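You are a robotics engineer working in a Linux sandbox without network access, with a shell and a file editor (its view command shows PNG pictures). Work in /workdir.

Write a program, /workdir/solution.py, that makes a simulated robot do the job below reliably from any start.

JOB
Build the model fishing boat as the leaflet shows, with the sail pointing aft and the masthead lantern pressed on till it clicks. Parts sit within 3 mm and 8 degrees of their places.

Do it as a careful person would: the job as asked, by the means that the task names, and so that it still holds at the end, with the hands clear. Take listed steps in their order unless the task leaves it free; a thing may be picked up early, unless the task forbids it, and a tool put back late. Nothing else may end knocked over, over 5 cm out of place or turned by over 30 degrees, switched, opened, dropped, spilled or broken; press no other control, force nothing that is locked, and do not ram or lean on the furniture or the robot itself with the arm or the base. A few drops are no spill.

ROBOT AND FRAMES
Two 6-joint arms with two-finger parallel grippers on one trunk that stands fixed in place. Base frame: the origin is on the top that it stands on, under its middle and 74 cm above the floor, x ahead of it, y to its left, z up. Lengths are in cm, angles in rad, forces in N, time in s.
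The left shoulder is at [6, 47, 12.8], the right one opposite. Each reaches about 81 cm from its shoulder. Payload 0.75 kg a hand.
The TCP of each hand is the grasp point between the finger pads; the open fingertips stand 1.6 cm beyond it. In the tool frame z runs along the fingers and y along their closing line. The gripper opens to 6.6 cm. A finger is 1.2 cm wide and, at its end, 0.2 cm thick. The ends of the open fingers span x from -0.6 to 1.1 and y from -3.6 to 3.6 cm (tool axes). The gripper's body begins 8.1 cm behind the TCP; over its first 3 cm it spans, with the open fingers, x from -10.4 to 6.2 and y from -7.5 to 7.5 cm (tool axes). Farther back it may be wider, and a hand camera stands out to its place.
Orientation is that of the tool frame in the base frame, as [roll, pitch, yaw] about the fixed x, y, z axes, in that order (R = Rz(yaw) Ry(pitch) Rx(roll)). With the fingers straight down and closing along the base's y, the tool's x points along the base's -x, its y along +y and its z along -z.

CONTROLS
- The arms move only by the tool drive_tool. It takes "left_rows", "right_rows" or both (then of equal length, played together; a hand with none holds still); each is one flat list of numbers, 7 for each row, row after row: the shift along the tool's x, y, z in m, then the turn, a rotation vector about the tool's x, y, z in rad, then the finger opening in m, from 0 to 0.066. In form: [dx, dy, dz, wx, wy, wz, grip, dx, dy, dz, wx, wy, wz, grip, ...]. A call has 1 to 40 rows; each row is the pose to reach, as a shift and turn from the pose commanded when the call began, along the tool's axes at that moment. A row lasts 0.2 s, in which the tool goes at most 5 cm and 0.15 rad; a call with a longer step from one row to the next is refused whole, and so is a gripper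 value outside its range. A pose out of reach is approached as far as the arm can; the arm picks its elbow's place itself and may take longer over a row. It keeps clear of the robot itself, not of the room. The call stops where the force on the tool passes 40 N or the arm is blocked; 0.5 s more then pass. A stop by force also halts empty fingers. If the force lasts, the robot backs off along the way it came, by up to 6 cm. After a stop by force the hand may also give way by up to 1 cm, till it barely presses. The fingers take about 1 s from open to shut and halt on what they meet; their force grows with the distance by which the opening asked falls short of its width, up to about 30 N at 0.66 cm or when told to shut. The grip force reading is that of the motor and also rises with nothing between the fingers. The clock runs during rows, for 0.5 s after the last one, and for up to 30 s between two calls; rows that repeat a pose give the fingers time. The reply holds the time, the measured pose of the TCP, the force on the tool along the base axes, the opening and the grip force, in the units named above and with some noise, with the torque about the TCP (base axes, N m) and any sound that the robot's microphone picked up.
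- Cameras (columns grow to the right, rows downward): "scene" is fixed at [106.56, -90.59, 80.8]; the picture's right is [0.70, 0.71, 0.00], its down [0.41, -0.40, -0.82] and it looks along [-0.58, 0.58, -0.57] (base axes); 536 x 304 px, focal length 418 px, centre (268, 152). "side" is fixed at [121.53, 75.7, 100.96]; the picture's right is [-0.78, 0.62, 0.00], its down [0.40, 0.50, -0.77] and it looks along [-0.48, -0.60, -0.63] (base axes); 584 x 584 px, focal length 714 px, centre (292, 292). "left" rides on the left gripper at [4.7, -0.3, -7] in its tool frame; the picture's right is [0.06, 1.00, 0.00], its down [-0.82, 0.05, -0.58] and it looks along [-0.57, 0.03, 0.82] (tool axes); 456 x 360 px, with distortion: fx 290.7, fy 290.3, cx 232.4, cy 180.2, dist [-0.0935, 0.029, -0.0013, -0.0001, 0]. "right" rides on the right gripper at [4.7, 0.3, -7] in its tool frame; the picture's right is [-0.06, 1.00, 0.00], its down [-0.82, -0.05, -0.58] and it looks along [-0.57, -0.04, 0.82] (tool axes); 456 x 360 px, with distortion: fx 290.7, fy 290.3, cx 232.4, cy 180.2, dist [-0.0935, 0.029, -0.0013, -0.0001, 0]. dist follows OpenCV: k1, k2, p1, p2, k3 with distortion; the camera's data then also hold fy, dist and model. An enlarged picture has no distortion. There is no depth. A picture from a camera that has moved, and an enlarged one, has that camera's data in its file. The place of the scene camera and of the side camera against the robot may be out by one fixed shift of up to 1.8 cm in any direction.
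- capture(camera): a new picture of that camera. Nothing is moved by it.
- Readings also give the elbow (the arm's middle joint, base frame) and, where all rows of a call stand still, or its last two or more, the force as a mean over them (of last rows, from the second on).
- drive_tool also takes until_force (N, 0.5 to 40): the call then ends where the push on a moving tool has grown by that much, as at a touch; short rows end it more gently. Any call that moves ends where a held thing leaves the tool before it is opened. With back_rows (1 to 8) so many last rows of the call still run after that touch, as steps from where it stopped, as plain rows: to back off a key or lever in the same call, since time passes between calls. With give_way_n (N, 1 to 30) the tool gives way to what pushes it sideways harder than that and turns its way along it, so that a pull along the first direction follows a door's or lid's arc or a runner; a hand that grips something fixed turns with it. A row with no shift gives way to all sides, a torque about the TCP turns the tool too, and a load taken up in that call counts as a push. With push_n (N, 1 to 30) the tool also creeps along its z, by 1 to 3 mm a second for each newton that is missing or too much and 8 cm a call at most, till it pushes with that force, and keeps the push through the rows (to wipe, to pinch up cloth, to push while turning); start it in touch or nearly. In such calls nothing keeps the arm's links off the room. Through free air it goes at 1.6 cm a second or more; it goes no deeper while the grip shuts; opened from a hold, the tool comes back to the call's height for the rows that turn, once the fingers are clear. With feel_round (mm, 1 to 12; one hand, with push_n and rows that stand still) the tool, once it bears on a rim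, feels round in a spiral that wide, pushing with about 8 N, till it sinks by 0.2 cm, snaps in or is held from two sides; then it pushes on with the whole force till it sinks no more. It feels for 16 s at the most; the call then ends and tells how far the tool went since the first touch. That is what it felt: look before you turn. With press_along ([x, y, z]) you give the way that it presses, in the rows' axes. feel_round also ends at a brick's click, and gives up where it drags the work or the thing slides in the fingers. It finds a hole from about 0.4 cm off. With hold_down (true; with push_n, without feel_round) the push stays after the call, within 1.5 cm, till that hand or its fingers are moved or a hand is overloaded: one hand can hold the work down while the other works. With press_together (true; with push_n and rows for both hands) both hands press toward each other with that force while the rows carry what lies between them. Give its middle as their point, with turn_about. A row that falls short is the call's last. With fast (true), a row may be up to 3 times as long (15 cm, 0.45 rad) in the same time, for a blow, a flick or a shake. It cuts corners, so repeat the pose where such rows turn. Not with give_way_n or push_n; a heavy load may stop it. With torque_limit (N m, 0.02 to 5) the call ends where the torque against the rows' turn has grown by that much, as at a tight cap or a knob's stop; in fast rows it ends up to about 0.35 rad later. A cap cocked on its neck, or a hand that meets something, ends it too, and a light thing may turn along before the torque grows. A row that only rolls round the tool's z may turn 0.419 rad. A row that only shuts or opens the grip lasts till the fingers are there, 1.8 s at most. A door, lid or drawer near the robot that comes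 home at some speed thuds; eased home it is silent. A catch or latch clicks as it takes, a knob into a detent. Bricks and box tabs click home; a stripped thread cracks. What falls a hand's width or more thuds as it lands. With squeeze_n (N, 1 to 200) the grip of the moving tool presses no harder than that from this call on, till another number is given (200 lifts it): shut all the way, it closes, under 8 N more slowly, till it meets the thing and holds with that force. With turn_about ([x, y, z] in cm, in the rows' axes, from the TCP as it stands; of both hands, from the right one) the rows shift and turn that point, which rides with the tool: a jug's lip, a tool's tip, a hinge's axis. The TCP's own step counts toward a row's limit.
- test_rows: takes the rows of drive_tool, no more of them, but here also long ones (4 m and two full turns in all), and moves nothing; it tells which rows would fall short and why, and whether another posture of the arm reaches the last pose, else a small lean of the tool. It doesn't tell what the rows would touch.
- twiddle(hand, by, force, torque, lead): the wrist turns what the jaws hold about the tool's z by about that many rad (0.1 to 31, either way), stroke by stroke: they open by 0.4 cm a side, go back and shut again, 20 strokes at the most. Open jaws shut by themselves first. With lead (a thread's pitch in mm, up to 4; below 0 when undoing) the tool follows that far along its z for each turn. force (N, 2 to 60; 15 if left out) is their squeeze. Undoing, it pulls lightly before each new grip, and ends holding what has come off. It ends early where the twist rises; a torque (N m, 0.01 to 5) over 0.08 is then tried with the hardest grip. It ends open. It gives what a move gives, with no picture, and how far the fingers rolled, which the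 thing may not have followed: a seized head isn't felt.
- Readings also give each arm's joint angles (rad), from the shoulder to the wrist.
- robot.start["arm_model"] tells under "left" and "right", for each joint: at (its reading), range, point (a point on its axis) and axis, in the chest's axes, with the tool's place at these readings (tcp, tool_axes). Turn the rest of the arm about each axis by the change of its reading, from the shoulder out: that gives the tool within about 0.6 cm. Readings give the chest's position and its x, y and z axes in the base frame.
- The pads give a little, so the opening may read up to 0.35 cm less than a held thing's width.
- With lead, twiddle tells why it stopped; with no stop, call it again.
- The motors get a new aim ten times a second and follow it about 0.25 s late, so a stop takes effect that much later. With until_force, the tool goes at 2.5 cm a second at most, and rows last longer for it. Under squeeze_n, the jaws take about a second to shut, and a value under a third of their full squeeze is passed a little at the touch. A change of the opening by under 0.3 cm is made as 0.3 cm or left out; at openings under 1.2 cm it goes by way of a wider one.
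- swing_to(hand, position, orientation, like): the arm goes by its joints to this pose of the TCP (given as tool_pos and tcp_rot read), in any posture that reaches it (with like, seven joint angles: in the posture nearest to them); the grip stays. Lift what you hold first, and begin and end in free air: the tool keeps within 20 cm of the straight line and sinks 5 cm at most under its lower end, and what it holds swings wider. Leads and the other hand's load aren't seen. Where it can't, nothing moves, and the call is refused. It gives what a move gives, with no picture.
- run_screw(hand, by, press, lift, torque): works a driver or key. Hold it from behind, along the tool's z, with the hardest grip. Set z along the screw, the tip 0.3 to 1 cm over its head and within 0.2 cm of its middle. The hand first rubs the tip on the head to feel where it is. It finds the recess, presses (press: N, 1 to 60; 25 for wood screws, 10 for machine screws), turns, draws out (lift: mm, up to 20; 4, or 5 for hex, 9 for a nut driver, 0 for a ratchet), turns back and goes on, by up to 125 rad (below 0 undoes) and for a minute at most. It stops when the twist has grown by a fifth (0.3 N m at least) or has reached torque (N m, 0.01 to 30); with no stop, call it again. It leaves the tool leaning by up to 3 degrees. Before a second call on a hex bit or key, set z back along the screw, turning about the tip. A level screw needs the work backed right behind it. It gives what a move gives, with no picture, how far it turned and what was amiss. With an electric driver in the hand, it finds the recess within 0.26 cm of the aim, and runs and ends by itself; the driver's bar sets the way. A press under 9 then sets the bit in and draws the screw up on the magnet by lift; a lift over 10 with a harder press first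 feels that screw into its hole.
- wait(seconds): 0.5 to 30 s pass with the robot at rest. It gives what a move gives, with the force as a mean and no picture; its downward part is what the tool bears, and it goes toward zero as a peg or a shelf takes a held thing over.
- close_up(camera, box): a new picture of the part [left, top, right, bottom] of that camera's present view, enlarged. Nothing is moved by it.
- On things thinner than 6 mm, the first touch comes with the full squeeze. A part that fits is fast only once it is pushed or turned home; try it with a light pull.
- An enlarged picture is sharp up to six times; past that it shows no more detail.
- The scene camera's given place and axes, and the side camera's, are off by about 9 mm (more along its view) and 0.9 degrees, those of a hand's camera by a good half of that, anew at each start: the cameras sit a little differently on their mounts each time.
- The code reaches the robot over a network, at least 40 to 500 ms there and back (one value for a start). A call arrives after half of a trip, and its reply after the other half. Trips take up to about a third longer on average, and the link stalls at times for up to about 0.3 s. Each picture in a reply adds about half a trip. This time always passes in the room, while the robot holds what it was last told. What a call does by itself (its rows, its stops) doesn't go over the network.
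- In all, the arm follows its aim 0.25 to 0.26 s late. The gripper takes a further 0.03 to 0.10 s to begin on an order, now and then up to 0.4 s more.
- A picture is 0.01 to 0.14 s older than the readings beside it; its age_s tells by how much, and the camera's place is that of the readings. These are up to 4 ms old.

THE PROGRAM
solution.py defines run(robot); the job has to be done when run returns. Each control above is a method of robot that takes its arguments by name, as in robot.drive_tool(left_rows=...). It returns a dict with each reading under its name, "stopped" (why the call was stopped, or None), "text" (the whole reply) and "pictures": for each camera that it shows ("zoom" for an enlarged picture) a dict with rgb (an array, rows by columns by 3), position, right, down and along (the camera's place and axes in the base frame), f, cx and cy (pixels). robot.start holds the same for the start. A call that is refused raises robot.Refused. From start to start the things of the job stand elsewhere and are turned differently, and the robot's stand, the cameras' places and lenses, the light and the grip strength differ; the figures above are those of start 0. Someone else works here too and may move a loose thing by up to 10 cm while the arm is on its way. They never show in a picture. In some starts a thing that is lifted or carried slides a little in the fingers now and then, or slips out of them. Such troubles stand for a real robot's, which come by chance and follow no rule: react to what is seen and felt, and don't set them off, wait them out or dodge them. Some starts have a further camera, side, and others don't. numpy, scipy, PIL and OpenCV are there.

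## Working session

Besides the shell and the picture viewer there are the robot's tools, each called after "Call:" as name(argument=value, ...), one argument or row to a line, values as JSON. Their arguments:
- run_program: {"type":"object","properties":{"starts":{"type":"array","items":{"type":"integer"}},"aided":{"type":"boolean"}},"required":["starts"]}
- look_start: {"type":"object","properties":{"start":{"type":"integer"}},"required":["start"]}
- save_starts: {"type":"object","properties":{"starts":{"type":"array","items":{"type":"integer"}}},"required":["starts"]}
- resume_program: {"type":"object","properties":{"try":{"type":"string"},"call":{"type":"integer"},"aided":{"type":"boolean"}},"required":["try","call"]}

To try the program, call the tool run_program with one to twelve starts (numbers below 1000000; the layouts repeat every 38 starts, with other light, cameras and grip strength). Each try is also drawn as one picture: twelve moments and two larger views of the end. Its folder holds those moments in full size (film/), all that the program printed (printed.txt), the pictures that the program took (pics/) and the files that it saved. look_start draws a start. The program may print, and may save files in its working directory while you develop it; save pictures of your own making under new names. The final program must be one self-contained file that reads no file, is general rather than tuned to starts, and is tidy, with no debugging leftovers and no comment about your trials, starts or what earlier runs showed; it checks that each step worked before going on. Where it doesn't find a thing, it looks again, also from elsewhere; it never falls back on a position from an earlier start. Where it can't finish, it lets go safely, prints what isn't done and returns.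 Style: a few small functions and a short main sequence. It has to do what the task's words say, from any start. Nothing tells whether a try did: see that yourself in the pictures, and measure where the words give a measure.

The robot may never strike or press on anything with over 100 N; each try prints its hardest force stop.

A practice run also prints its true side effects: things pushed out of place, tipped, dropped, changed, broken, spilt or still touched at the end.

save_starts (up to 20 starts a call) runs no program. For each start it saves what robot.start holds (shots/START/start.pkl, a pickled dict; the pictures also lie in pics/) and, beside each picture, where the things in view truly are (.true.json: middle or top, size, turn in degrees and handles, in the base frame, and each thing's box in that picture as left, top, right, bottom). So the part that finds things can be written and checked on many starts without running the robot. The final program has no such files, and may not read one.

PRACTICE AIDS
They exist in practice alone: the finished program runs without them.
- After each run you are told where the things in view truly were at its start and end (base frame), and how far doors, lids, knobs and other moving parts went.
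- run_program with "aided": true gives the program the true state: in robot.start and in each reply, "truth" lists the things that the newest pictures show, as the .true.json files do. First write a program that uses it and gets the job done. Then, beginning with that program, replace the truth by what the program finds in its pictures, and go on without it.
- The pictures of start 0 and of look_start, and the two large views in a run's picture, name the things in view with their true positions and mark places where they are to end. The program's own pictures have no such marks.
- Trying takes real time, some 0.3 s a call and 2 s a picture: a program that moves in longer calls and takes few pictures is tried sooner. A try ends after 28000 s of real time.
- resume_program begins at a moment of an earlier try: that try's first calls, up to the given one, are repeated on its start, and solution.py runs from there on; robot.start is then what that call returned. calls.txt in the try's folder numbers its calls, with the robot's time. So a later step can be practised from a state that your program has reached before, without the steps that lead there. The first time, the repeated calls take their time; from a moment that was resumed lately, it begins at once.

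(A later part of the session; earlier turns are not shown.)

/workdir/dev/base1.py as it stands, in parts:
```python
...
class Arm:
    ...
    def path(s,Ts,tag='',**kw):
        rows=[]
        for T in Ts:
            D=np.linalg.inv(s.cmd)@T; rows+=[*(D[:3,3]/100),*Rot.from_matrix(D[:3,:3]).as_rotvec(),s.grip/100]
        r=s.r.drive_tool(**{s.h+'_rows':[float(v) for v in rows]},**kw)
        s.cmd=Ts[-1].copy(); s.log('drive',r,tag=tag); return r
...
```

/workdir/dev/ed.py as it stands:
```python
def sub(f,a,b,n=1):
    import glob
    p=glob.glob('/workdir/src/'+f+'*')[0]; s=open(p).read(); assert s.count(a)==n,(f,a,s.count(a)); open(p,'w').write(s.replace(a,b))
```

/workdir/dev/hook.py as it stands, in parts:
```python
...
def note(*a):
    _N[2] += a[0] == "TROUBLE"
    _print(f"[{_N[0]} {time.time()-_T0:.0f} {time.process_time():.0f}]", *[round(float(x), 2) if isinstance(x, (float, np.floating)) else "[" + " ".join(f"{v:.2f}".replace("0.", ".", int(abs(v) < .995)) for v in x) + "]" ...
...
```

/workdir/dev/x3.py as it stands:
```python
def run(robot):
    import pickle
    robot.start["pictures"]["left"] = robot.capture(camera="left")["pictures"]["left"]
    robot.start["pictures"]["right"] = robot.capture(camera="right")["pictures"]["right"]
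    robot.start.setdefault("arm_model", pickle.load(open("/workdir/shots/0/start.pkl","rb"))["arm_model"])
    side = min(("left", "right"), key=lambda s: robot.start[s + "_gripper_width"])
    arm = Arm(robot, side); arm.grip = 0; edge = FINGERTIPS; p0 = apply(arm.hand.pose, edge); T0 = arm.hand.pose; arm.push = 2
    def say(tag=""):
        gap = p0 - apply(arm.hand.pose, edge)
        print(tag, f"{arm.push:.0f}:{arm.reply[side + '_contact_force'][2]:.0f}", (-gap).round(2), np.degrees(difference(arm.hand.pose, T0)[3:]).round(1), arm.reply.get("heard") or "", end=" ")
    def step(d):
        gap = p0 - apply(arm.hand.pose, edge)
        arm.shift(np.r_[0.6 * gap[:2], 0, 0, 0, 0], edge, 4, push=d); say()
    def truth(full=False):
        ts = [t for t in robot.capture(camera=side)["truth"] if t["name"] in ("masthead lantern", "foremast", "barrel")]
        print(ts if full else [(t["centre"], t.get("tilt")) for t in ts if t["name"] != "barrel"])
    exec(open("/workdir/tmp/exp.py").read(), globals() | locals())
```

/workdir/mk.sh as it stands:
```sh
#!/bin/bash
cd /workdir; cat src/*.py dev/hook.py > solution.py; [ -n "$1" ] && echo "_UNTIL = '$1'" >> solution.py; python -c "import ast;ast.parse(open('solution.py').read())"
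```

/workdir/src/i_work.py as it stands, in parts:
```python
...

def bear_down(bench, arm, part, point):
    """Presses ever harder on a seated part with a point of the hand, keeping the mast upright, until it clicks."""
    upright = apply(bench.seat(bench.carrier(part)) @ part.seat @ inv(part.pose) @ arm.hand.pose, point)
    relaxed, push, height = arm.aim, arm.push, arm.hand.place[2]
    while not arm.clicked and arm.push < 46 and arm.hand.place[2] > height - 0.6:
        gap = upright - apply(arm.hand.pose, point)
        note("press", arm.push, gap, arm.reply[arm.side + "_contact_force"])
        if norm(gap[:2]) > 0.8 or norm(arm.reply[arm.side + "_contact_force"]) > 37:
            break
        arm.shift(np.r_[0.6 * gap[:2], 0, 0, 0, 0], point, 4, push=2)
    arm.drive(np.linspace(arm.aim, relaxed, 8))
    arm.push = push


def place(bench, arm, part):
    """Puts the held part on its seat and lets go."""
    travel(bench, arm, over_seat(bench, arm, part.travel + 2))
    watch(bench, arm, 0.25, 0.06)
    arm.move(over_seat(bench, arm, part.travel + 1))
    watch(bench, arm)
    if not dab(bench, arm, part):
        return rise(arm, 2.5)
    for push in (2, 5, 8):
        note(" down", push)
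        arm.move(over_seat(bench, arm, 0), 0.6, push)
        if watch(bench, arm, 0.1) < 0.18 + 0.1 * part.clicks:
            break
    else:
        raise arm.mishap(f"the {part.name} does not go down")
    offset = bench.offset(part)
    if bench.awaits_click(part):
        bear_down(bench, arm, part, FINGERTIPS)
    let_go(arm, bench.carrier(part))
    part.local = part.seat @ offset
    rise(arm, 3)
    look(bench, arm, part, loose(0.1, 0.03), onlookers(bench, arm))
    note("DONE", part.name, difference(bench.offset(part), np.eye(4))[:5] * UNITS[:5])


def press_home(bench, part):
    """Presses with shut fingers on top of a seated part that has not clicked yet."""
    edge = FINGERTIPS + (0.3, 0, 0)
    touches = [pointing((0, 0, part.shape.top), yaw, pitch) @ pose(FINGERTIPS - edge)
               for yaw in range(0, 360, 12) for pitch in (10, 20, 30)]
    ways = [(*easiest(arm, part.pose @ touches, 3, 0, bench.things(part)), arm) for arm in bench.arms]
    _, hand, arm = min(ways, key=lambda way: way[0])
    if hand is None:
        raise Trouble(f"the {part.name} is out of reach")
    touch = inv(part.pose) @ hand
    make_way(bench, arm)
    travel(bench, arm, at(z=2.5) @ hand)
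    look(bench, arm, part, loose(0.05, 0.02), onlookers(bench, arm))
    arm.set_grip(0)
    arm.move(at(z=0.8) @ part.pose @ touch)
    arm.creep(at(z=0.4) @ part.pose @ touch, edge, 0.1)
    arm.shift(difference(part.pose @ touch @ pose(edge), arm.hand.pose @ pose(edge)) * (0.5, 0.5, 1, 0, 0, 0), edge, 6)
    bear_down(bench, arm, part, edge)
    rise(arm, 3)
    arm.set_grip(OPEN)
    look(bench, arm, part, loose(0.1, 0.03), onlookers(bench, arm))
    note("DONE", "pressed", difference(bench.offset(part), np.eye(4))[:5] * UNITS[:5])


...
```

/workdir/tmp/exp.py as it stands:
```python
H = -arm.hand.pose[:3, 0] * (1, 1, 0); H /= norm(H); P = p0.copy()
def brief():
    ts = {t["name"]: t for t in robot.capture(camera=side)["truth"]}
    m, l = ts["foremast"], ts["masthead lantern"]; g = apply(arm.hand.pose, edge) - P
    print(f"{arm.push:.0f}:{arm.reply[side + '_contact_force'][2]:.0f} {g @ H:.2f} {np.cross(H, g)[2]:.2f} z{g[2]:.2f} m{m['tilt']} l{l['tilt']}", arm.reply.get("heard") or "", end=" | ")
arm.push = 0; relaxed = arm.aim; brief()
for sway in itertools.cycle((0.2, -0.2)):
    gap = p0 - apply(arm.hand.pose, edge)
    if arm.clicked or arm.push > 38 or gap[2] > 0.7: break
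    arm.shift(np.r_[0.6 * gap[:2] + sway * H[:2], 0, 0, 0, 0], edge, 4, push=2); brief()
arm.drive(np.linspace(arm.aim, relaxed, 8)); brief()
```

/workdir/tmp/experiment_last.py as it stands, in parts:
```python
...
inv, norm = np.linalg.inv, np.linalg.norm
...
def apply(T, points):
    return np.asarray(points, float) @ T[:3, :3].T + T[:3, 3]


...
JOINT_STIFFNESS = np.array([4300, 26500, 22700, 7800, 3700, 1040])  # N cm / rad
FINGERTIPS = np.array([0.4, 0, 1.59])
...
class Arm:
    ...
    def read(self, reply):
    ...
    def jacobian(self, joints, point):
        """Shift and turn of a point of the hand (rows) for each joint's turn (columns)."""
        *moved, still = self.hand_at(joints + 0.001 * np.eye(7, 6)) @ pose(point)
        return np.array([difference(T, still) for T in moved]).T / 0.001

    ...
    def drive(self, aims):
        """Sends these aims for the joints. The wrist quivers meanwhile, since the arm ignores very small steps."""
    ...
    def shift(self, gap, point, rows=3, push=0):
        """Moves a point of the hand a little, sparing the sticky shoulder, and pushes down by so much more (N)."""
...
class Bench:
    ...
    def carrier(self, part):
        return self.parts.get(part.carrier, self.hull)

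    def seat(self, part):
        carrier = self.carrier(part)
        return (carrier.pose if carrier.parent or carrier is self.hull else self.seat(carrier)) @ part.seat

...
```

Call:
resume_program(
  try="032_start137019",
  call=678,
  aided=true,
)

```text
start 137019: the program ran to its end; ended at 937 s after 37 calls; force stops 0; side effects: none; picture: runs/040_start137019/film.png
truly, at the start (base frame, cm): model boat hull middle [49.0, -5.0, 6.2], turned 90.0 degrees; cabin block middle [47.3, -39.9, 1.7], turned 91.0 degrees; wheelhouse block middle [47.2, -30.9, 1.9], turned 91.0 degrees; wheelhouse roof middle [55.8, -39.8, 1.7], turned 91.0 degrees; boat funnel middle [55.2, -30.8, 3.1], turned 91.0 degrees; red side lantern middle [63.8, -41.7, 1.4], turned 91.0 degrees; green side lantern middle [63.8, -36.2, 1.4], turned 91.0 degrees; model lifebuoy middle [63.7, -30.2, 1.0], turned 91.0 degrees; foremast middle [43.8, 22.0, 6.5], turned 88.0 degrees; mizzen sail middle [44.1, 30.5, 6.0], turned 88.0 degrees; hatch cover middle [52.3, 22.2, 1.4], turned 88.0 degrees; model capstan middle [52.7, 31.7, 1.8], turned 88.0 degrees; lookout barrel middle [60.8, 21.8, 1.2], turned 88.0 degrees; masthead lantern middle [61.2, 31.3, 1.6], turned 88.0 degrees; boat leaflet middle [18.3, -12.7, 13.3], turned 82.0 degrees; teal parts tray middle [52.5, 26.7, 1.2], turned 88.0 degrees
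truly, at the end (base frame, cm): model boat hull middle [40.9, 1.4, 6.2], turned 72.0 degrees; cabin block middle [39.5, -2.8, 7.4], turned 72.0 degrees; wheelhouse block middle [39.5, -2.9, 10.0], turned 72.0 degrees; wheelhouse roof middle [39.5, -2.9, 12.6], turned 72.0 degrees; boat funnel middle [37.8, -8.0, 8.8], turned 145.0 degrees; red side lantern middle [38.5, -0.3, 13.5], turned 148.0 degrees; green side lantern middle [41.7, -1.4, 13.5], turned 100.0 degrees; model lifebuoy middle [39.0, -4.3, 13.1], turned 123.0 degrees; foremast middle [43.2, 8.4, 12.2], turned 75.0 degrees; mizzen sail middle [36.0, -13.7, 11.7], turned 72.0 degrees; hatch cover middle [41.6, 3.7, 7.2], turned 72.0 degrees; model capstan middle [44.4, 12.3, 7.5], turned -35.0 degrees; lookout barrel middle [43.2, 8.4, 14.9], turned 60.0 degrees; masthead lantern middle [43.2, 8.4, 18.4], turned 62.0 degrees; teal parts tray middle [52.4, 26.7, 1.2], turned 88.0 degrees; boat leaflet middle [18.3, -12.7, 13.3], turned 82.0 degrees
0:5 0.00 0.00 z0.00 m0 l0  | 2:3 0.09 0.01 z-0.15 m0 l0  | 4:4 -0.28 -0.01 z-0.19 m1 l2  | 6:4 0.00 -0.07 z-0.19 m0 l1  | 8:6 -0.23 0.01 z-0.20 m1 l2  | 10:13 -0.02 0.04 z-0.19 m0 l1  | 12:8 -0.30 -0.02 z-0.22 m1 l2  | 14:16 0.05 -0.04 z-0.20 m0 l1  | 16:10 -0.37 -0.02 z-0.24 m2 l3  | 18:21 0.06 0.02 z-0.26 m0 l1  | 20:19 -0.16 -0.01 z-0.29 m1 l5  | 22:22 -0.11 -0.04 z-0.27 m0 l5  | 24:22 -0.13 0.01 z-0.29 m1 l5  | 26:23 -0.12 -0.05 z-0.29 m0 l5  | 28:28 -0.08 -0.00 z-0.31 m0 l5  | 30:31 -0.09 -0.03 z-0.31 m0 l5  | 32:33 -0.06 -0.02 z-0.37 m0 l4 snap | 32:-6 -0.36 -0.00 z-0.16 m0 l0  |
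```

```bash
cd /workdir && python - <<'EOF'
s=open('tmp/exp.py').read()
s=s.replace("cycle((0.2, -0.2))","cycle((1, -1))").replace("sway * H[:2]","sway * arm.push / 65 * H[:2]")
open('tmp/exp.py','w').write(s)
EOF
```

```text
(no output)
```

Call:
resume_program(
  try="032_start137019",
  call=616,
  aided=true,
)

```text
start 137019: the program crashed; ended at 856 s after 38 calls; force stops 1, the hardest at 46 N; side effects: boat lantern is still touched; picture: runs/041_start137019/film.png
truly, at the start (base frame, cm): model boat hull middle [49.0, -5.0, 6.2], turned 90.0 degrees; cabin block middle [47.3, -39.9, 1.7], turned 91.0 degrees; wheelhouse block middle [47.2, -30.9, 1.9], turned 91.0 degrees; wheelhouse roof middle [55.8, -39.8, 1.7], turned 91.0 degrees; boat funnel middle [55.2, -30.8, 3.1], turned 91.0 degrees; red side lantern middle [63.8, -41.7, 1.4], turned 91.0 degrees; green side lantern middle [63.8, -36.2, 1.4], turned 91.0 degrees; model lifebuoy middle [63.7, -30.2, 1.0], turned 91.0 degrees; foremast middle [43.8, 22.0, 6.5], turned 88.0 degrees; mizzen sail middle [44.1, 30.5, 6.0], turned 88.0 degrees; hatch cover middle [52.3, 22.2, 1.4], turned 88.0 degrees; model capstan middle [52.7, 31.7, 1.8], turned 88.0 degrees; lookout barrel middle [60.8, 21.8, 1.2], turned 88.0 degrees; masthead lantern middle [61.2, 31.3, 1.6], turned 88.0 degrees; boat leaflet middle [18.3, -12.7, 13.3], turned 82.0 degrees; teal parts tray middle [52.5, 26.7, 1.2], turned 88.0 degrees
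truly, at the end (base frame, cm): model boat hull middle [40.9, 1.4, 6.2], turned 72.0 degrees; cabin block middle [39.5, -2.8, 7.4], turned 72.0 degrees; wheelhouse block middle [39.5, -2.9, 10.0], turned 72.0 degrees; wheelhouse roof middle [39.5, -2.9, 12.6], turned 72.0 degrees; boat funnel middle [37.8, -8.0, 8.8], turned 145.0 degrees; red side lantern middle [38.5, -0.3, 13.5], turned 148.0 degrees; green side lantern middle [41.7, -1.4, 13.5], turned 100.0 degrees; model lifebuoy middle [39.0, -4.3, 13.1], turned 123.0 degrees; foremast middle [43.1, 8.5, 12.2], turned 76.0 degrees; mizzen sail middle [36.0, -13.7, 11.7], turned 72.0 degrees; hatch cover middle [41.6, 3.7, 7.2], turned 72.0 degrees; model capstan middle [44.4, 12.3, 7.5], turned -35.0 degrees; lookout barrel middle [43.0, 8.5, 14.9], turned 67.0 degrees; masthead lantern middle [42.9, 8.6, 18.4], turned 53.0 degrees; teal parts tray middle [52.4, 26.7, 1.2], turned 88.0 degrees; boat leaflet middle [18.3, -12.7, 13.3], turned 82.0 degrees
0:-2 0.00 0.00 z0.00 m0 l1  | 2:8 -0.03 -0.05 z-0.01 m1 l1  | 4:7 -0.12 -0.04 z-0.01 m1 l1  | 6:8 -0.12 0.01 z-0.01 m1 l1  | 8:8 -0.13 0.01 z-0.03 m1 l2  | 10:14 -0.04 0.01 z-0.03 m1 l2  | 12:17 -0.26 -0.03 z-0.07 m2 l3  | 14:10 -0.15 -0.06 z-0.08 m1 l6  | 16:14 -0.22 -0.05 z-0.12 m1 l6  | 18:17 -0.03 0.04 z-0.09 m0 l5  | 20:22 -0.26 -0.03 z-0.15 m1 l7  | 22:19 0.06 0.03 z-0.14 m1 l6  | 24:27 -0.24 -0.05 z-0.15 m1 l7  | 26:26 0.06 -0.08 z-0.16 m1 l6  | 28:24 -0.34 -0.05 z-0.23 m2 l7  | 30:29 0.13 -0.00 z-0.20 m1 l5  | 32:32 -0.27 0.07 z-0.22 m1 l7  | 34:30 0.19 -0.05 z-0.20 m2 l5  | Traceback (most recent call last):
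  File "<frozen runpy>", line 203, in _run_module_as_main
  File "<frozen runpy>", line 88, in _run_code
  File "solution.py", line 1936, in run
    exec(open("/workdir/tmp/exp.py").read(), globals() | locals())
    ~~~~^^^^^^^^^^^^^^^^^^^^^^^^^^^^^^^^^^^^^^^^^^^^^^^^^^^^^^^^^^
  File "<string>", line 10, in <module>
  File "solution.py", line 868, in shift
    self.drive(self.aim + step * np.minimum(np.arange(1, rows + 1) / (rows - 2), 1)[:, None])
    ~~~~~~~~~~^^^^^^^^^^^^^^^^^^^^^^^^^^^^^^^^^^^^^^^^^^^^^^^^^^^^^^^^^^^^^^^^^^^^^^^^^^^^^^^
  File "solution.py", line 858, in drive
    raise self.mishap(reason.split(";")[0].split(": ")[-1])
<run_path>.Trouble: the force on the tool passed its limit at 46 N (the readings are from after the stop)
```

Call:
resume_program(
  try="032_start137019",
  call=647,
  aided=true,
)

```text
start 137019: the program ran to its end; ended at 896 s after 37 calls; force stops 0; side effects: none; picture: runs/042_start137019/film.png
truly, at the start (base frame, cm): model boat hull middle [49.0, -5.0, 6.2], turned 90.0 degrees; cabin block middle [47.3, -39.9, 1.7], turned 91.0 degrees; wheelhouse block middle [47.2, -30.9, 1.9], turned 91.0 degrees; wheelhouse roof middle [55.8, -39.8, 1.7], turned 91.0 degrees; boat funnel middle [55.2, -30.8, 3.1], turned 91.0 degrees; red side lantern middle [63.8, -41.7, 1.4], turned 91.0 degrees; green side lantern middle [63.8, -36.2, 1.4], turned 91.0 degrees; model lifebuoy middle [63.7, -30.2, 1.0], turned 91.0 degrees; foremast middle [43.8, 22.0, 6.5], turned 88.0 degrees; mizzen sail middle [44.1, 30.5, 6.0], turned 88.0 degrees; hatch cover middle [52.3, 22.2, 1.4], turned 88.0 degrees; model capstan middle [52.7, 31.7, 1.8], turned 88.0 degrees; lookout barrel middle [60.8, 21.8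, 1.2], turned 88.0 degrees; masthead lantern middle [61.2, 31.3, 1.6], turned 88.0 degrees; boat leaflet middle [18.3, -12.7, 13.3], turned 82.0 degrees; teal parts tray middle [52.5, 26.7, 1.2], turned 88.0 degrees
truly, at the end (base frame, cm): model boat hull middle [40.9, 1.4, 6.2], turned 72.0 degrees; cabin block middle [39.5, -2.8, 7.4], turned 72.0 degrees; wheelhouse block middle [39.5, -2.9, 10.0], turned 72.0 degrees; wheelhouse roof middle [39.5, -2.9, 12.6], turned 72.0 degrees; boat funnel middle [37.8, -8.0, 8.8], turned 145.0 degrees; red side lantern middle [38.5, -0.3, 13.5], turned 148.0 degrees; green side lantern middle [41.7, -1.4, 13.5], turned 100.0 degrees; model lifebuoy middle [39.0, -4.3, 13.1], turned 123.0 degrees; foremast middle [43.2, 8.4, 12.2], turned 78.0 degrees; mizzen sail middle [36.0, -13.7, 11.7], turned 72.0 degrees; hatch cover middle [41.6, 3.7, 7.2], turned 72.0 degrees; model capstan middle [44.4, 12.3, 7.5], turned -35.0 degrees; lookout barrel middle [43.2, 8.4, 14.9], turned 62.0 degrees; masthead lantern middle [43.2, 8.4, 18.4], turned 63.0 degrees; teal parts tray middle [52.4, 26.7, 1.2], turned 88.0 degrees; boat leaflet middle [18.3, -12.7, 13.3], turned 82.0 degrees
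0:7 0.00 0.00 z0.00 m0 l0  | 2:5 -0.10 -0.03 z-0.03 m0 l0  | 4:2 -0.27 -0.04 z-0.05 m1 l2  | 6:6 -0.14 -0.02 z-0.03 m0 l1  | 8:8 -0.10 -0.01 z-0.04 m0 l1  | 10:9 -0.06 0.01 z-0.05 m0 l1  | 12:10 -0.30 0.03 z-0.07 m1 l2  | 14:13 -0.12 -0.05 z-0.08 m0 l1  | 16:14 -0.16 -0.09 z-0.13 m1 l4  | 18:16 0.04 0.01 z-0.13 m1 l4  | 20:19 -0.26 0.02 z-0.15 m0 l5  | 22:18 0.08 -0.03 z-0.14 m2 l4  | 24:22 -0.37 -0.04 z-0.17 m1 l6  | 26:24 0.15 0.01 z-0.16 m2 l4  | 28:28 -0.35 -0.04 z-0.16 m1 l6  | 30:25 0.14 -0.08 z-0.17 m2 l4  | 32:28 -0.44 0.01 z-0.27 m1 l5 snap | 32:-6 -0.39 -0.11 z0.08 m0 l0  |
```

```bash
cd /workdir && cp tmp/exp.py tmp/exp_sway.py && cat > tmp/exp.py <<'EOF'
for k in range(4): step(4)
print()
base = arm.aim; J = arm.jacobian(arm.joints, edge)[2] / JOINT_STIFFNESS
for extra in (10, 16, 22, 28):
    arm.drive(base - np.array([extra, extra, 0, 0])[:, None] * J); say(extra); print(arm.opening, arm.reply["left_grasp_force"], end=" "); truth()
    if arm.clicked or apply(arm.hand.pose, edge)[2] < p0[2] - 0.8: break
EOF
```

```text
(no output)
```

Call:
resume_program(
  try="032_start137019",
  call=586,
  aided=true,
)

```text
start 137019: the program ran to its end; ended at 794 s after 8 calls; force stops 0; side effects: boat lantern is still touched; picture: runs/043_start137019/film.png
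truly, at the start (base frame, cm): model boat hull middle [49.0, -5.0, 6.2], turned 90.0 degrees; cabin block middle [47.3, -39.9, 1.7], turned 91.0 degrees; wheelhouse block middle [47.2, -30.9, 1.9], turned 91.0 degrees; wheelhouse roof middle [55.8, -39.8, 1.7], turned 91.0 degrees; boat funnel middle [55.2, -30.8, 3.1], turned 91.0 degrees; red side lantern middle [63.8, -41.7, 1.4], turned 91.0 degrees; green side lantern middle [63.8, -36.2, 1.4], turned 91.0 degrees; model lifebuoy middle [63.7, -30.2, 1.0], turned 91.0 degrees; foremast middle [43.8, 22.0, 6.5], turned 88.0 degrees; mizzen sail middle [44.1, 30.5, 6.0], turned 88.0 degrees; hatch cover middle [52.3, 22.2, 1.4], turned 88.0 degrees; model capstan middle [52.7, 31.7, 1.8], turned 88.0 degrees; lookout barrel middle [60.8, 21.8, 1.2], turned 88.0 degrees; masthead lantern middle [61.2, 31.3, 1.6], turned 88.0 degrees; boat leaflet middle [18.3, -12.7, 13.3], turned 82.0 degrees; teal parts tray middle [52.5, 26.7, 1.2], turned 88.0 degrees
truly, at the end (base frame, cm): model boat hull middle [40.9, 1.4, 6.2], turned 72.0 degrees; cabin block middle [39.5, -2.8, 7.4], turned 72.0 degrees; wheelhouse block middle [39.5, -2.9, 10.0], turned 72.0 degrees; wheelhouse roof middle [39.5, -2.9, 12.6], turned 72.0 degrees; boat funnel middle [37.8, -8.0, 8.8], turned 145.0 degrees; red side lantern middle [38.5, -0.3, 13.5], turned 148.0 degrees; green side lantern middle [41.7, -1.4, 13.5], turned 100.0 degrees; model lifebuoy middle [39.0, -4.3, 13.1], turned 123.0 degrees; foremast middle [43.0, 8.6, 12.2], turned 73.0 degrees; mizzen sail middle [36.0, -13.7, 11.7], turned 72.0 degrees; hatch cover middle [41.6, 3.7, 7.2], turned 72.0 degrees; model capstan middle [44.4, 12.4, 7.5], turned -35.0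 degrees; lookout barrel middle [42.9, 8.7, 14.9], turned 58.0 degrees; masthead lantern middle [42.8, 8.8, 18.5], turned 66.0 degrees; teal parts tray middle [52.4, 26.7, 1.2], turned 88.0 degrees; boat leaflet middle [18.3, -12.7, 13.3], turned 82.0 degrees
 6:6 [-0.02  0.08 -0.  ] [ 0.2  0.1 -0.1]   10:8 [-0.2   0.15 -0.03] [0.4 0.4 0. ]   14:9 [-0.23  0.15 -0.03] [0.4 0.4 0. ]   18:13 [-0.22  0.25 -0.09] [0.3 0.2 0.4]  
10 18:6 [-0.4   0.41 -1.41] [ 1.6  1.5 -0.1]  1.38 32.9 [([43.0, 8.6, 12.2], 3), ([42.8, 8.8, 18.5], 5)]
```

```bash
cd /workdir && python - <<'EOF'
s=open('tmp/exp_sway.py').read()
s=s[:s.index("for sway")]+'''
def go(d, out):
    gap = p0 + out * H - apply(arm.hand.pose, edge)
    if arm.clicked or gap[2] > 0.7: return
    arm.shift(np.r_[0.6 * gap[:2], 0, 0, 0, 0], edge, 4, push=d); brief()
for k in range(6): go(4, 0.1 * k)
for out in (0.6, 0.7, 0.8, 0.9, 1.0, 1.1, 1.2, 1.3): go(0, out)
arm.drive(np.linspace(arm.aim, relaxed, 8)); brief()
'''
open('tmp/exp.py','w').write(s)
EOF
```

```text
(no output)
```

Call:
resume_program(
  try="032_start137019",
  call=616,
  aided=true,
)

```text
start 137019: the program ran to its end; ended at 852 s after 33 calls; force stops 0; side effects: boat lantern is still touched; picture: runs/044_start137019/film.png
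truly, at the start (base frame, cm): model boat hull middle [49.0, -5.0, 6.2], turned 90.0 degrees; cabin block middle [47.3, -39.9, 1.7], turned 91.0 degrees; wheelhouse block middle [47.2, -30.9, 1.9], turned 91.0 degrees; wheelhouse roof middle [55.8, -39.8, 1.7], turned 91.0 degrees; boat funnel middle [55.2, -30.8, 3.1], turned 91.0 degrees; red side lantern middle [63.8, -41.7, 1.4], turned 91.0 degrees; green side lantern middle [63.8, -36.2, 1.4], turned 91.0 degrees; model lifebuoy middle [63.7, -30.2, 1.0], turned 91.0 degrees; foremast middle [43.8, 22.0, 6.5], turned 88.0 degrees; mizzen sail middle [44.1, 30.5, 6.0], turned 88.0 degrees; hatch cover middle [52.3, 22.2, 1.4], turned 88.0 degrees; model capstan middle [52.7, 31.7, 1.8], turned 88.0 degrees; lookout barrel middle [60.8, 21.8, 1.2], turned 88.0 degrees; masthead lantern middle [61.2, 31.3, 1.6], turned 88.0 degrees; boat leaflet middle [18.3, -12.7, 13.3], turned 82.0 degrees; teal parts tray middle [52.5, 26.7, 1.2], turned 88.0 degrees
truly, at the end (base frame, cm): model boat hull middle [40.9, 1.4, 6.2], turned 72.0 degrees; cabin block middle [39.5, -2.8, 7.4], turned 72.0 degrees; wheelhouse block middle [39.5, -2.9, 10.0], turned 72.0 degrees; wheelhouse roof middle [39.5, -2.9, 12.6], turned 72.0 degrees; boat funnel middle [37.8, -8.0, 8.8], turned 145.0 degrees; red side lantern middle [38.5, -0.3, 13.5], turned 148.0 degrees; green side lantern middle [41.7, -1.4, 13.5], turned 100.0 degrees; model lifebuoy middle [39.0, -4.3, 13.1], turned 123.0 degrees; foremast middle [43.0, 8.5, 12.2], turned 75.0 degrees; mizzen sail middle [36.0, -13.7, 11.7], turned 72.0 degrees; hatch cover middle [41.6, 3.7, 7.2], turned 72.0 degrees; model capstan middle [44.4, 12.4, 7.5], turned -35.0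 degrees; lookout barrel middle [43.0, 8.5, 14.9], turned 59.0 degrees; masthead lantern middle [42.9, 8.5, 18.5], turned 63.0 degrees; teal parts tray middle [52.4, 26.7, 1.2], turned 88.0 degrees; boat leaflet middle [18.3, -12.7, 13.3], turned 82.0 degrees
0:-2 0.00 0.00 z0.00 m0 l1  | 4:4 -0.18 -0.03 z-0.04 m1 l2  | 8:12 -0.14 0.00 z-0.06 m1 l2  | 12:10 -0.10 -0.01 z-0.06 m1 l2  | 16:18 -0.01 -0.13 z-0.06 m1 l2  | 20:21 0.04 -0.10 z-0.11 m1 l5  | 24:28 0.35 0.01 z-0.14 m2 l4  | 24:28 0.52 0.02 z-0.14 m3 l3  | 24:23 0.55 -0.11 z-0.13 m3 l2  | 24:28 0.77 -0.10 z-0.12 m4 l2  | 24:25 0.80 -0.00 z-0.15 m4 l2  | 24:27 0.95 0.06 z-0.15 m5 l2  | 24:25 0.98 -0.02 z-0.15 m5 l2  | 24:26 1.17 -0.04 z-0.19 m6 l2  | 24:26 1.17 -0.04 z-0.19 m6 l2  | 24:-1 -0.09 -0.11 z0.01 m1 l1  |
```

```bash
cd /workdir && python - <<'EOF'
s=open('tmp/exp_sway.py').read()
s=s[:s.index("for sway")]+'''
def go(d, rows=4):
    gap = p0 - apply(arm.hand.pose, edge)
    if arm.clicked or gap[2] > 0.7: return
    arm.shift(np.r_[0.6 * gap[:2], 0, 0, 0, 0], edge, rows, push=d); brief()
go(4); go(2); go(0)
for d in (18, 21, 24, 27):
    go(d, 3); go(-d, 6); print()
arm.drive(np.linspace(arm.aim, relaxed, 8)); brief()
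'''
open('tmp/exp.py','w').write(s)
EOF
```

```text
(no output)
```

Call:
resume_program(
  try="032_start137019",
  call=616,
  aided=true,
)

```text
start 137019: the program ran to its end; ended at 835 s after 13 calls; force stops 0; side effects: none; picture: runs/045_start137019/film.png
truly, at the start (base frame, cm): model boat hull middle [49.0, -5.0, 6.2], turned 90.0 degrees; cabin block middle [47.3, -39.9, 1.7], turned 91.0 degrees; wheelhouse block middle [47.2, -30.9, 1.9], turned 91.0 degrees; wheelhouse roof middle [55.8, -39.8, 1.7], turned 91.0 degrees; boat funnel middle [55.2, -30.8, 3.1], turned 91.0 degrees; red side lantern middle [63.8, -41.7, 1.4], turned 91.0 degrees; green side lantern middle [63.8, -36.2, 1.4], turned 91.0 degrees; model lifebuoy middle [63.7, -30.2, 1.0], turned 91.0 degrees; foremast middle [43.8, 22.0, 6.5], turned 88.0 degrees; mizzen sail middle [44.1, 30.5, 6.0], turned 88.0 degrees; hatch cover middle [52.3, 22.2, 1.4], turned 88.0 degrees; model capstan middle [52.7, 31.7, 1.8], turned 88.0 degrees; lookout barrel middle [60.8, 21.8, 1.2], turned 88.0 degrees; masthead lantern middle [61.2, 31.3, 1.6], turned 88.0 degrees; boat leaflet middle [18.3, -12.7, 13.3], turned 82.0 degrees; teal parts tray middle [52.5, 26.7, 1.2], turned 88.0 degrees
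truly, at the end (base frame, cm): model boat hull middle [40.9, 1.4, 6.2], turned 72.0 degrees; cabin block middle [39.5, -2.8, 7.4], turned 72.0 degrees; wheelhouse block middle [39.5, -2.9, 10.0], turned 72.0 degrees; wheelhouse roof middle [39.5, -2.9, 12.6], turned 72.0 degrees; boat funnel middle [37.8, -8.0, 8.8], turned 145.0 degrees; red side lantern middle [38.5, -0.3, 13.5], turned 148.0 degrees; green side lantern middle [41.7, -1.4, 13.5], turned 100.0 degrees; model lifebuoy middle [39.0, -4.3, 13.1], turned 123.0 degrees; foremast middle [43.2, 8.4, 12.2], turned 76.0 degrees; mizzen sail middle [36.0, -13.7, 11.7], turned 72.0 degrees; hatch cover middle [41.6, 3.7, 7.2], turned 72.0 degrees; model capstan middle [44.4, 12.4, 7.5], turned -35.0 degrees; lookout barrel middle [43.2, 8.4, 14.9], turned 59.0 degrees; masthead lantern middle [43.2, 8.4, 18.4], turned 63.0 degrees; teal parts tray middle [52.4, 26.7, 1.2], turned 88.0 degrees; boat leaflet middle [18.3, -12.7, 13.3], turned 82.0 degrees
0:-2 0.00 0.00 z0.00 m0 l1  | 4:4 -0.18 -0.03 z-0.04 m1 l2  | 6:9 -0.12 -0.05 z-0.03 m1 l1  | 6:3 -0.11 -0.02 z-0.03 m1 l1  | 24:27 -0.50 -0.08 z-0.20 m3 l5 snap | 



24:-1 -0.17 -0.10 z-0.05 m0 l0  |
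```

Call:
resume_program(
  try="032_start137019",
  call=647,
  aided=true,
)

```text
start 137019: the program ran to its end; ended at 876 s after 13 calls; force stops 0; side effects: boat lantern is still touched; picture: runs/046_start137019/film.png
truly, at the start (base frame, cm): model boat hull middle [49.0, -5.0, 6.2], turned 90.0 degrees; cabin block middle [47.3, -39.9, 1.7], turned 91.0 degrees; wheelhouse block middle [47.2, -30.9, 1.9], turned 91.0 degrees; wheelhouse roof middle [55.8, -39.8, 1.7], turned 91.0 degrees; boat funnel middle [55.2, -30.8, 3.1], turned 91.0 degrees; red side lantern middle [63.8, -41.7, 1.4], turned 91.0 degrees; green side lantern middle [63.8, -36.2, 1.4], turned 91.0 degrees; model lifebuoy middle [63.7, -30.2, 1.0], turned 91.0 degrees; foremast middle [43.8, 22.0, 6.5], turned 88.0 degrees; mizzen sail middle [44.1, 30.5, 6.0], turned 88.0 degrees; hatch cover middle [52.3, 22.2, 1.4], turned 88.0 degrees; model capstan middle [52.7, 31.7, 1.8], turned 88.0 degrees; lookout barrel middle [60.8, 21.8, 1.2], turned 88.0 degrees; masthead lantern middle [61.2, 31.3, 1.6], turned 88.0 degrees; boat leaflet middle [18.3, -12.7, 13.3], turned 82.0 degrees; teal parts tray middle [52.5, 26.7, 1.2], turned 88.0 degrees
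truly, at the end (base frame, cm): model boat hull middle [40.9, 1.4, 6.2], turned 72.0 degrees; cabin block middle [39.5, -2.8, 7.4], turned 72.0 degrees; wheelhouse block middle [39.5, -2.9, 10.0], turned 72.0 degrees; wheelhouse roof middle [39.5, -2.9, 12.6], turned 72.0 degrees; boat funnel middle [37.8, -8.0, 8.8], turned 145.0 degrees; red side lantern middle [38.5, -0.3, 13.5], turned 148.0 degrees; green side lantern middle [41.7, -1.4, 13.5], turned 100.0 degrees; model lifebuoy middle [39.0, -4.3, 13.1], turned 123.0 degrees; foremast middle [43.1, 8.5, 12.2], turned 77.0 degrees; mizzen sail middle [36.0, -13.7, 11.7], turned 72.0 degrees; hatch cover middle [41.6, 3.7, 7.2], turned 72.0 degrees; model capstan middle [44.4, 12.3, 7.5], turned -35.0 degrees; lookout barrel middle [43.0, 8.5, 14.9], turned 59.0 degrees; masthead lantern middle [43.0, 8.6, 18.4], turned 60.0 degrees; teal parts tray middle [52.4, 26.7, 1.2], turned 88.0 degrees; boat leaflet middle [18.3, -12.7, 13.3], turned 82.0 degrees
0:7 0.00 0.00 z0.00 m0 l0  | 4:6 -0.10 -0.00 z-0.04 m0 l0  | 6:7 -0.26 -0.01 z-0.05 m1 l1  | 6:7 -0.10 -0.03 z-0.03 m0 l1  | 24:27 -0.59 -0.14 z-0.22 m2 l5 snap | 



24:-5 -0.36 -0.07 z-0.09 m1 l1  |
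```

Call:
resume_program(
  try="032_start137019",
  call=678,
  aided=true,
)

```text
start 137019: the program ran to its end; ended at 917 s after 13 calls; force stops 0; side effects: boat lantern is still touched; picture: runs/047_start137019/film.png
truly, at the start (base frame, cm): model boat hull middle [49.0, -5.0, 6.2], turned 90.0 degrees; cabin block middle [47.3, -39.9, 1.7], turned 91.0 degrees; wheelhouse block middle [47.2, -30.9, 1.9], turned 91.0 degrees; wheelhouse roof middle [55.8, -39.8, 1.7], turned 91.0 degrees; boat funnel middle [55.2, -30.8, 3.1], turned 91.0 degrees; red side lantern middle [63.8, -41.7, 1.4], turned 91.0 degrees; green side lantern middle [63.8, -36.2, 1.4], turned 91.0 degrees; model lifebuoy middle [63.7, -30.2, 1.0], turned 91.0 degrees; foremast middle [43.8, 22.0, 6.5], turned 88.0 degrees; mizzen sail middle [44.1, 30.5, 6.0], turned 88.0 degrees; hatch cover middle [52.3, 22.2, 1.4], turned 88.0 degrees; model capstan middle [52.7, 31.7, 1.8], turned 88.0 degrees; lookout barrel middle [60.8, 21.8, 1.2], turned 88.0 degrees; masthead lantern middle [61.2, 31.3, 1.6], turned 88.0 degrees; boat leaflet middle [18.3, -12.7, 13.3], turned 82.0 degrees; teal parts tray middle [52.5, 26.7, 1.2], turned 88.0 degrees
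truly, at the end (base frame, cm): model boat hull middle [40.9, 1.4, 6.2], turned 72.0 degrees; cabin block middle [39.5, -2.8, 7.4], turned 72.0 degrees; wheelhouse block middle [39.5, -2.9, 10.0], turned 72.0 degrees; wheelhouse roof middle [39.5, -2.9, 12.6], turned 72.0 degrees; boat funnel middle [37.8, -8.0, 8.8], turned 145.0 degrees; red side lantern middle [38.5, -0.3, 13.5], turned 148.0 degrees; green side lantern middle [41.7, -1.4, 13.5], turned 100.0 degrees; model lifebuoy middle [39.0, -4.3, 13.1], turned 123.0 degrees; foremast middle [43.1, 8.5, 12.2], turned 78.0 degrees; mizzen sail middle [36.0, -13.7, 11.7], turned 72.0 degrees; hatch cover middle [41.6, 3.7, 7.2], turned 72.0 degrees; model capstan middle [44.4, 12.3, 7.5], turned -35.0 degrees; lookout barrel middle [43.0, 8.5, 14.9], turned 63.0 degrees; masthead lantern middle [43.0, 8.6, 18.4], turned 62.0 degrees; teal parts tray middle [52.4, 26.7, 1.2], turned 88.0 degrees; boat leaflet middle [18.3, -12.7, 13.3], turned 82.0 degrees
0:5 0.00 0.00 z0.00 m0 l0  | 4:0 -0.24 -0.04 z-0.20 m1 l1  | 6:10 -0.11 0.06 z-0.19 m0 l1  | 6:5 -0.07 -0.02 z-0.19 m0 l0  | 24:26 -0.63 -0.14 z-0.37 m2 l5 snap | 



24:-5 -0.33 -0.04 z-0.24 m1 l1  |
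```

```bash
cd /workdir && for r in 030_start258 028_start237 023_start115 023_start147; do echo $r; ls runs/$r | grep state_ | sort -t_ -k2 -n | tail -3 | tr '\n' ' '; grep "CHECKPOINT" runs/$r/notes.txt | tail -2; grep -n "\] press \|heard" runs/$r/notes.txt | cut -d' ' -f1,5- | tail -22 | cut -c1-70 | tr '\n' '|'; echo; done; grep -n "checkpoint\|restore" src/*.py; cat final.sh
```

```text
030_start258
state_478.pkl state_511.pkl state_592.pkl [511 1135 96] CHECKPOINT masthead lantern
[592 1507 104] CHECKPOINT masthead lantern
385:[547 16.0 [.06 -.07 -.02] [3.5, -3.6, 14.8]|386:[548 18.0 [.13 -.07 .06] [3.0, -3.9, 16.7]|387:[549 20.0 [.08 -.09 .27] [4.5, -4.3, 18.7]|388:[550 22.0 [.08 -.08 .41] [-1.3, 0.7, 14.9]|395:[567 0.0 [.01 -.04 -.08] [9.0, -9.5, 5.7]|396:[568 2.0 [.10 -.11 -.07] [2.3, -1.8, 0.6]|397:[569 4.0 [.07 -.19 -.04] [2.2, -2.0, 4.2]|398:[570 6.0 [.09 -.14 -.05] [1.8, -1.8, 5.2]|399:[571 8.0 [.03 -.10 -.01] [5.6, -6.4, 10.6]|400:[572 10.0 [.05 -.08 .01] [3.6, -3.1, 10.6]|401:[573 12.0 [.11 -.05 .02] [1.6, -1.6, 9.7]|402:[574 14.0 [.14 -.16 .07] [3.5, -2.5, 13.9]|403:[575 16.0 [.11 -.04 .09] [1.7, -2.6, 15.7]|404:[576 18.0 [.08 -.05 .10] [0.1, 0.1, 16.1]|405:[577 20.0 [.06 -.09 .11] [1.3, -2.7, 19.4]|406:[578 22.0 [.14 -.05 .14] [3.9, -4.6, 24.8]|407:[579 24.0 [.13 -.03 .14] [0.1, -1.6, 23.3]|408:[580 26.0 [.09 -.06 .19] [-1.1, -0.2, 24.3]|409:[581 28.0 [.03 -.16 .20] [-0.2, 0.8, 28.7]|410:[582 30.0 [-.02 -.09 .21] [0.4, -1.3, 29.0]|411:[583 32.0 [.12 -.01 .21] [0.7, -2.0, 33.4]|412:[584 drive_tool ['heard: snap']|
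028_start237
state_612.pkl state_645.pkl state_741.pkl [645 1503 169] CHECKPOINT masthead lantern
[741 1896 181] CHECKPOINT masthead lantern
430:[672 2.0 [-.04 -.05 -.12] [-7.6, 8.6, -0.4]|431:[673 4.0 [-.06 -.02 -.12] [1.4, -1.7, 8.4]|432:[674 6.0 [-.01 -.04 -.09] [0.4, -1.7, 11.5]|433:[675 8.0 [.03 -.02 -.10] [-3.6, 1.6, 10.7]|434:[676 10.0 [.06 -.15 -.07] [-5.2, 5.2, 9.2]|435:[677 12.0 [.06 -.12 -.07] [-1.2, 0.9, 15.2]|436:[678 14.0 [.03 -.07 .01] [-4.8, 6.3, 13.4]|437:[679 16.0 [.09 -.08 .15] [2.8, -3.2, 21.9]|438:[680 18.0 [.10 -.08 .34] [-4.3, 4.9, 17.0]|449:[719 0.0 [.01 -.04 -.11] [-0.7, 1.3, 1.1]|450:[720 2.0 [.09 -.09 -.07] [-6.8, 6.4, 1.5]|451:[721 4.0 [.06 -.07 -.06] [1.4, -2.5, 9.3]|452:[722 6.0 [-.02 -.12 -.02] [-6.5, 5.7, 6.5]|453:[723 8.0 [.14 .04 -.02] [1.8, -2.4, 12.8]|454:[724 10.0 [.07 -.09 .05] [0.7, -0.6, 15.6]|455:[725 12.0 [.08 -.03 .06] [4.9, -4.4, 21.9]|456:[726 14.0 [.04 -.11 .07] [-0.2, -0.9, 19.4]|457:[727 16.0 [.07 -.08 .07] [3.2, -2.6, 24.6]|458:[728 18.0 [.07 -.07 .07] [-1.5, 1.8, 21.7]|459:[729 20.0 [.06 -.05 .09] [0.9, -0.8, 26.2]|460:[730 drive_tool ['heard: snap']|
023_start115
state_467.pkl state_500.pkl state_581.pkl [581 2690 217] CHECKPOINT barrel
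[581 2690 217] CHECKPOINT masthead lantern
373:[534 14.0 [.13 -.19 -.03] [-2.2, 2.6, 11.0]|374:[535 16.0 [.06 -.05 -.05] [4.8, -4.7, 18.3]|375:[536 18.0 [.07 -.08 -.03] [3.4, -3.3, 20.7]|376:[537 20.0 [.12 -.09 -.02] [-2.5, 1.0, 18.4]|377:[538 22.0 [.19 -.10 .13] [2.4, -2.7, 20.8]|378:[539 24.0 [.13 -.08 .39] [1.2, -0.8, 22.0]|385:[556 0.0 [-.01 .01 -.12] [4.8, -4.9, 0.6]|386:[557 2.0 [-.01 .01 -.09] [8.2, -8.4, 5.4]|387:[558 4.0 [.09 -.04 -.08] [3.8, -4.0, 5.1]|388:[559 6.0 [.14 -.10 -.03] [6.9, -6.4, 9.6]|389:[560 8.0 [.14 -.10 -.02] [6.9, -5.4, 11.3]|390:[561 10.0 [.13 -.08 -.01] [2.3, -2.8, 9.7]|391:[562 12.0 [.14 -.10 .00] [1.6, -1.6, 12.2]|392:[563 14.0 [.09 -.10 .02] [1.3, -2.1, 14.7]|393:[564 16.0 [.16 -.14 .04] [-2.6, 2.6, 14.2]|394:[565 18.0 [.09 -.09 .05] [0.5, 0.1, 18.0]|395:[566 20.0 [.10 .01 .05] [2.9, -4.6, 22.5]|396:[567 22.0 [.08 -.02 .06] [5.3, -4.7, 24.3]|397:[568 24.0 [.04 -.06 .06] [4.6, -5.4, 29.2]|398:[569 26.0 [.08 -.03 .09] [4.5, -5.9, 31.7]|399:[570 28.0 [.08 -.04 .10] [5.4, -5.5, 34.0]|400:[571 drive_tool ['heard: snap']|
023_start147
state_496.pkl state_536.pkl state_611.pkl [611 2263 268] CHECKPOINT barrel
[611 2263 268] CHECKPOINT masthead lantern
409:[564 2.0 [-.04 .03 -.06] [1.2, -1.2, 6.3]|410:[565 4.0 [-.08 .07 -.03] [4.8, -5.9, 12.6]|411:[566 6.0 [.00 -.07 -.02] [-4.2, 4.0, 9.2]|412:[567 8.0 [.04 -.04 -.02] [2.8, -2.9, 14.5]|413:[568 10.0 [.09 -.12 .02] [-0.7, 1.6, 14.6]|414:[569 12.0 [.03 -.07 .10] [4.9, -4.4, 20.1]|415:[570 14.0 [.16 -.18 .44] [-1.5, 1.0, 15.9]|422:[587 0.0 [.07 -.03 -.06] [9.7, -11.5, 4.8]|423:[588 2.0 [.02 -.13 -.03] [11.0, -12.2, 7.1]|424:[589 4.0 [.10 -.07 -.01] [7.6, -9.5, 6.7]|425:[590 6.0 [.15 -.24 -.00] [-2.0, 2.6, 1.8]|426:[591 8.0 [.14 .00 .02] [-2.4, 2.5, 4.4]|427:[592 10.0 [.11 -.15 .06] [-1.9, 2.1, 6.2]|428:[593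 12.0 [.14 -.13 .06] [0.7, -0.2, 9.9]|429:[594 14.0 [.04 -.06 .05] [2.9, -3.7, 14.9]|430:[595 16.0 [.01 -.04 .10] [4.0, -4.7, 17.4]|431:[596 18.0 [.08 -.06 .10] [0.9, -0.7, 14.5]|432:[597 20.0 [.16 -.13 .13] [2.3, -2.1, 18.7]|433:[598 22.0 [.11 -.13 .14] [-0.3, 1.0, 19.7]|434:[599 24.0 [.04 -.08 .16] [1.0, -1.4, 23.3]|435:[600 drive_tool ['heard: snap']|
src/i_work.py:271:    checkpoint(bench, parts[-1].name)
src/i_work.py:288:    restore(bench)
#!/bin/bash
cd /workdir
cat src/*.py | grep -vE '^\s*(note|checkpoint|restore)\(' > solution.py
python - <<'PY'
import ast,re
s=open('/workdir/solution.py').read(); t=ast.parse(s)
assert not re.search(r'\b(note|UNITS|checkpoint|restore|open)\(',s) and 'UNITS' not in s
names=[n.name for n in ast.walk(t) if isinstance(n,(ast.FunctionDef,ast.ClassDef))]
print('unused:',[n for n in names if len(re.findall(r'\b'+n+r'\b',s))<2 and n not in('run','__init__')])
cs=[x.id for n in t.body if isinstance(n,ast.Assign) for tg in n.targets for x in ast.walk(tg) if isinstance(x,ast.Name)]
print('unused consts:',[n for n in cs if len(re.findall(r'\b'+n+r'\b',s))<2])
print(len(s.splitlines()),'lines; longest',max(map(len,s.splitlines())), 'over 120:',sum(len(l)>120 for l in s.splitlines()))
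PY
```

```bash
cd /workdir && python - <<'EOF'
import sys; sys.path.insert(0,'dev')
from ed import sub
s=open('src/i_work.py').read()
old=s[s.index("def bear_down"):s.index("def place(")]
new='''def bear_down(bench, arm, part, point, steps):
    """Presses on a seated part with a point of the hand, harder by these steps (N), until it clicks.

    The mast that carries the part is kept upright meanwhile."""
    upright = apply(bench.seat(bench.carrier(part)) @ part.seat @ inv(part.pose) @ arm.hand.pose, point)
    relaxed, push, height = arm.aim, arm.push, arm.hand.place[2]
    for more in steps:
        gap = upright - apply(arm.hand.pose, point)
        note("press", arm.push, gap, arm.reply[arm.side + "_contact_force"])
        sliding = norm(gap[:2]) > 0.8 or arm.hand.place[2] < height - 0.6
        if arm.clicked or sliding or norm(arm.reply[arm.side + "_contact_force"]) > 37:
            break
        arm.shift(np.r_[0.6 * gap[:2], 0, 0, 0, 0], point, push=more)
    arm.drive(np.linspace(arm.aim, relaxed, 8))
    arm.push = push


'''
sub('i',old,new)
sub('i',"bear_down(bench, arm, part, FINGERTIPS)","bear_down(bench, arm, part, FINGERTIPS, [2] * 15)")
sub('i',"bear_down(bench, arm, part, edge)","bear_down(bench, arm, part, edge, (4, 2, 0, 18, -18, 0, 22, -22, 0, 26))")
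sub('i','''"""Presses with shut fingers on top of a seated part that has not clicked yet."""''','''"""Gives a seated part that has not clicked yet brisk pushes with shut fingers; a slow push would cock it."""''')
EOF
./mk.sh; cp runs/028_start237/state_645.pkl tmp/resume_237.pkl; cp runs/023_start115/state_500.pkl tmp/resume_115.pkl; cp runs/023_start147/state_536.pkl tmp/resume_147.pkl; cp runs/030_start258/state_511.pkl tmp/resume_258.pkl; ls tmp/sabotage.py tmp/stop tmp/abort tmp/light; for r in 028_start237 023_start115 023_start147 030_start258; do wc -l runs/$r/calls.txt; tail -1 runs/$r/notes.txt; done
```

```text
741 runs/028_start237/calls.txt
[741 1896 181] end
585 runs/023_start115/calls.txt
[585 2698 219] end
615 runs/023_start147/calls.txt
[615 2271 271] end
592 runs/030_start258/calls.txt
[592 1507 104] endls: cannot access 'tmp/sabotage.py': No such file or directory
ls: cannot access 'tmp/stop': No such file or directory
ls: cannot access 'tmp/abort': No such file or directory
ls: cannot access 'tmp/light': No such file or directory
```

Call:
resume_program(
  try="023_start115",
  call=500,
  aided=true,
)

```text
start 115: the program ran to its end; ended at 1056 s after 79 calls; force stops 0; side effects: none; picture: runs/048_start115/film.png
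truly, at the start (base frame, cm): model boat hull middle [49.3, -1.9, 6.2], turned -170.0 degrees; cabin block middle [44.9, -26.0, 1.7], turned 86.0 degrees; wheelhouse block middle [45.5, -17.0, 1.9], turned 86.0 degrees; wheelhouse roof middle [53.3, -26.5, 1.7], turned 86.0 degrees; boat funnel middle [53.4, -17.5, 3.1], turned 86.0 degrees; red side lantern middle [61.2, -29.1, 1.4], turned 86.0 degrees; green side lantern middle [61.6, -23.6, 1.4], turned 86.0 degrees; model lifebuoy middle [62.0, -17.6, 1.0], turned 86.0 degrees; foremast middle [47.1, 34.0, 6.5], turned 89.0 degrees; mizzen sail middle [47.2, 42.5, 6.0], turned 89.0 degrees; hatch cover middle [55.6, 34.4, 1.4], turned 89.0 degrees; model capstan middle [55.7, 43.9, 1.8], turned 89.0 degrees; lookout barrel middle [64.1, 34.2, 1.2], turned 89.0 degrees; masthead lantern middle [64.2, 43.7, 1.6], turned 89.0 degrees
truly, at the end (base frame, cm): model boat hull middle [37.9, 7.1, 6.2], turned 98.0 degrees; cabin block middle [38.6, 2.6, 7.4], turned 98.0 degrees; wheelhouse block middle [38.6, 2.6, 10.0], turned 98.0 degrees; wheelhouse roof middle [38.5, 2.6, 12.6], turned 98.0 degrees; boat funnel middle [39.3, -2.7, 8.8], turned 142.0 degrees; red side lantern middle [36.6, 4.5, 13.5], turned 138.0 degrees; green side lantern middle [39.9, 4.9, 13.5], turned 102.0 degrees; model lifebuoy middle [38.7, 1.1, 13.1], turned 117.0 degrees; foremast middle [36.9, 14.4, 12.2], turned 54.0 degrees; mizzen sail middle [40.2, -8.6, 11.7], turned 98.0 degrees; hatch cover middle [37.6, 9.5, 7.2], turned 98.0 degrees; model capstan middle [36.3, 18.5, 7.5], turned 53.0 degrees; lookout barrel middle [37.0, 14.4, 14.9], turned 51.0 degrees; masthead lantern middle [36.9, 14.4, 18.4], turned 63.0 degrees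; teal parts tray middle [55.6, 38.8, 1.2], turned 89.0 degrees
The boat is built.
```

```bash
cd /workdir && cat > dev/pr.sh <<'EOF'
#!/bin/bash
grep "\] press \|heard\|TROUBLE" /workdir/runs/$1/notes.txt | cut -d' ' -f5- | sed -E 's/\[[-0-9.]+, [-0-9.]+, ([-0-9.]+)\]/\1/' | cut -c1-70 | tr '\n' '|'; echo
EOF
chmod +x dev/pr.sh; dev/pr.sh 048_start115
```

```text
2.0 [.19 .07 -.10] 2.2|4.0 [.15 .05 -.11] 6.8|6.0 [.18 .02 -.09] 8.6|8.0 [.14 -.04 -.06] 9.9|10.0 [.15 -.05 -.04] 10.1|12.0 [.09 -.12 -.05] 10.8|14.0 [.07 -.08 -.06] 16.1|16.0 [.06 -.07 -.05] 14.6|18.0 [.09 -.06 -.04] 17.7|20.0 [.13 -.14 -.01] 17.6|22.0 [.13 -.12 -.01] 21.7|24.0 [.12 -.11 .37] 20.5|26.0 [.14 -.10 .61] 20.8|0.0 [.00 .03 -.12] 1.3|4.0 [.12 -.06 -.06] 7.4|6.0 [.14 -.07 -.04] 6.3|6.0 [-.01 -.10 -.06] 3.7|24.0 [.27 -.25 .10] 25.2|6.0 [.02 .03 .02] 3.7|6.0 [-.03 .06 .01] 4.2|28.0 [.44 -.12 .11] 27.0|6.0 [-.18 .09 .02] 3.4|6.0 [-.12 .01 .04] 1.5|drive_tool ['heard: snap']|
```

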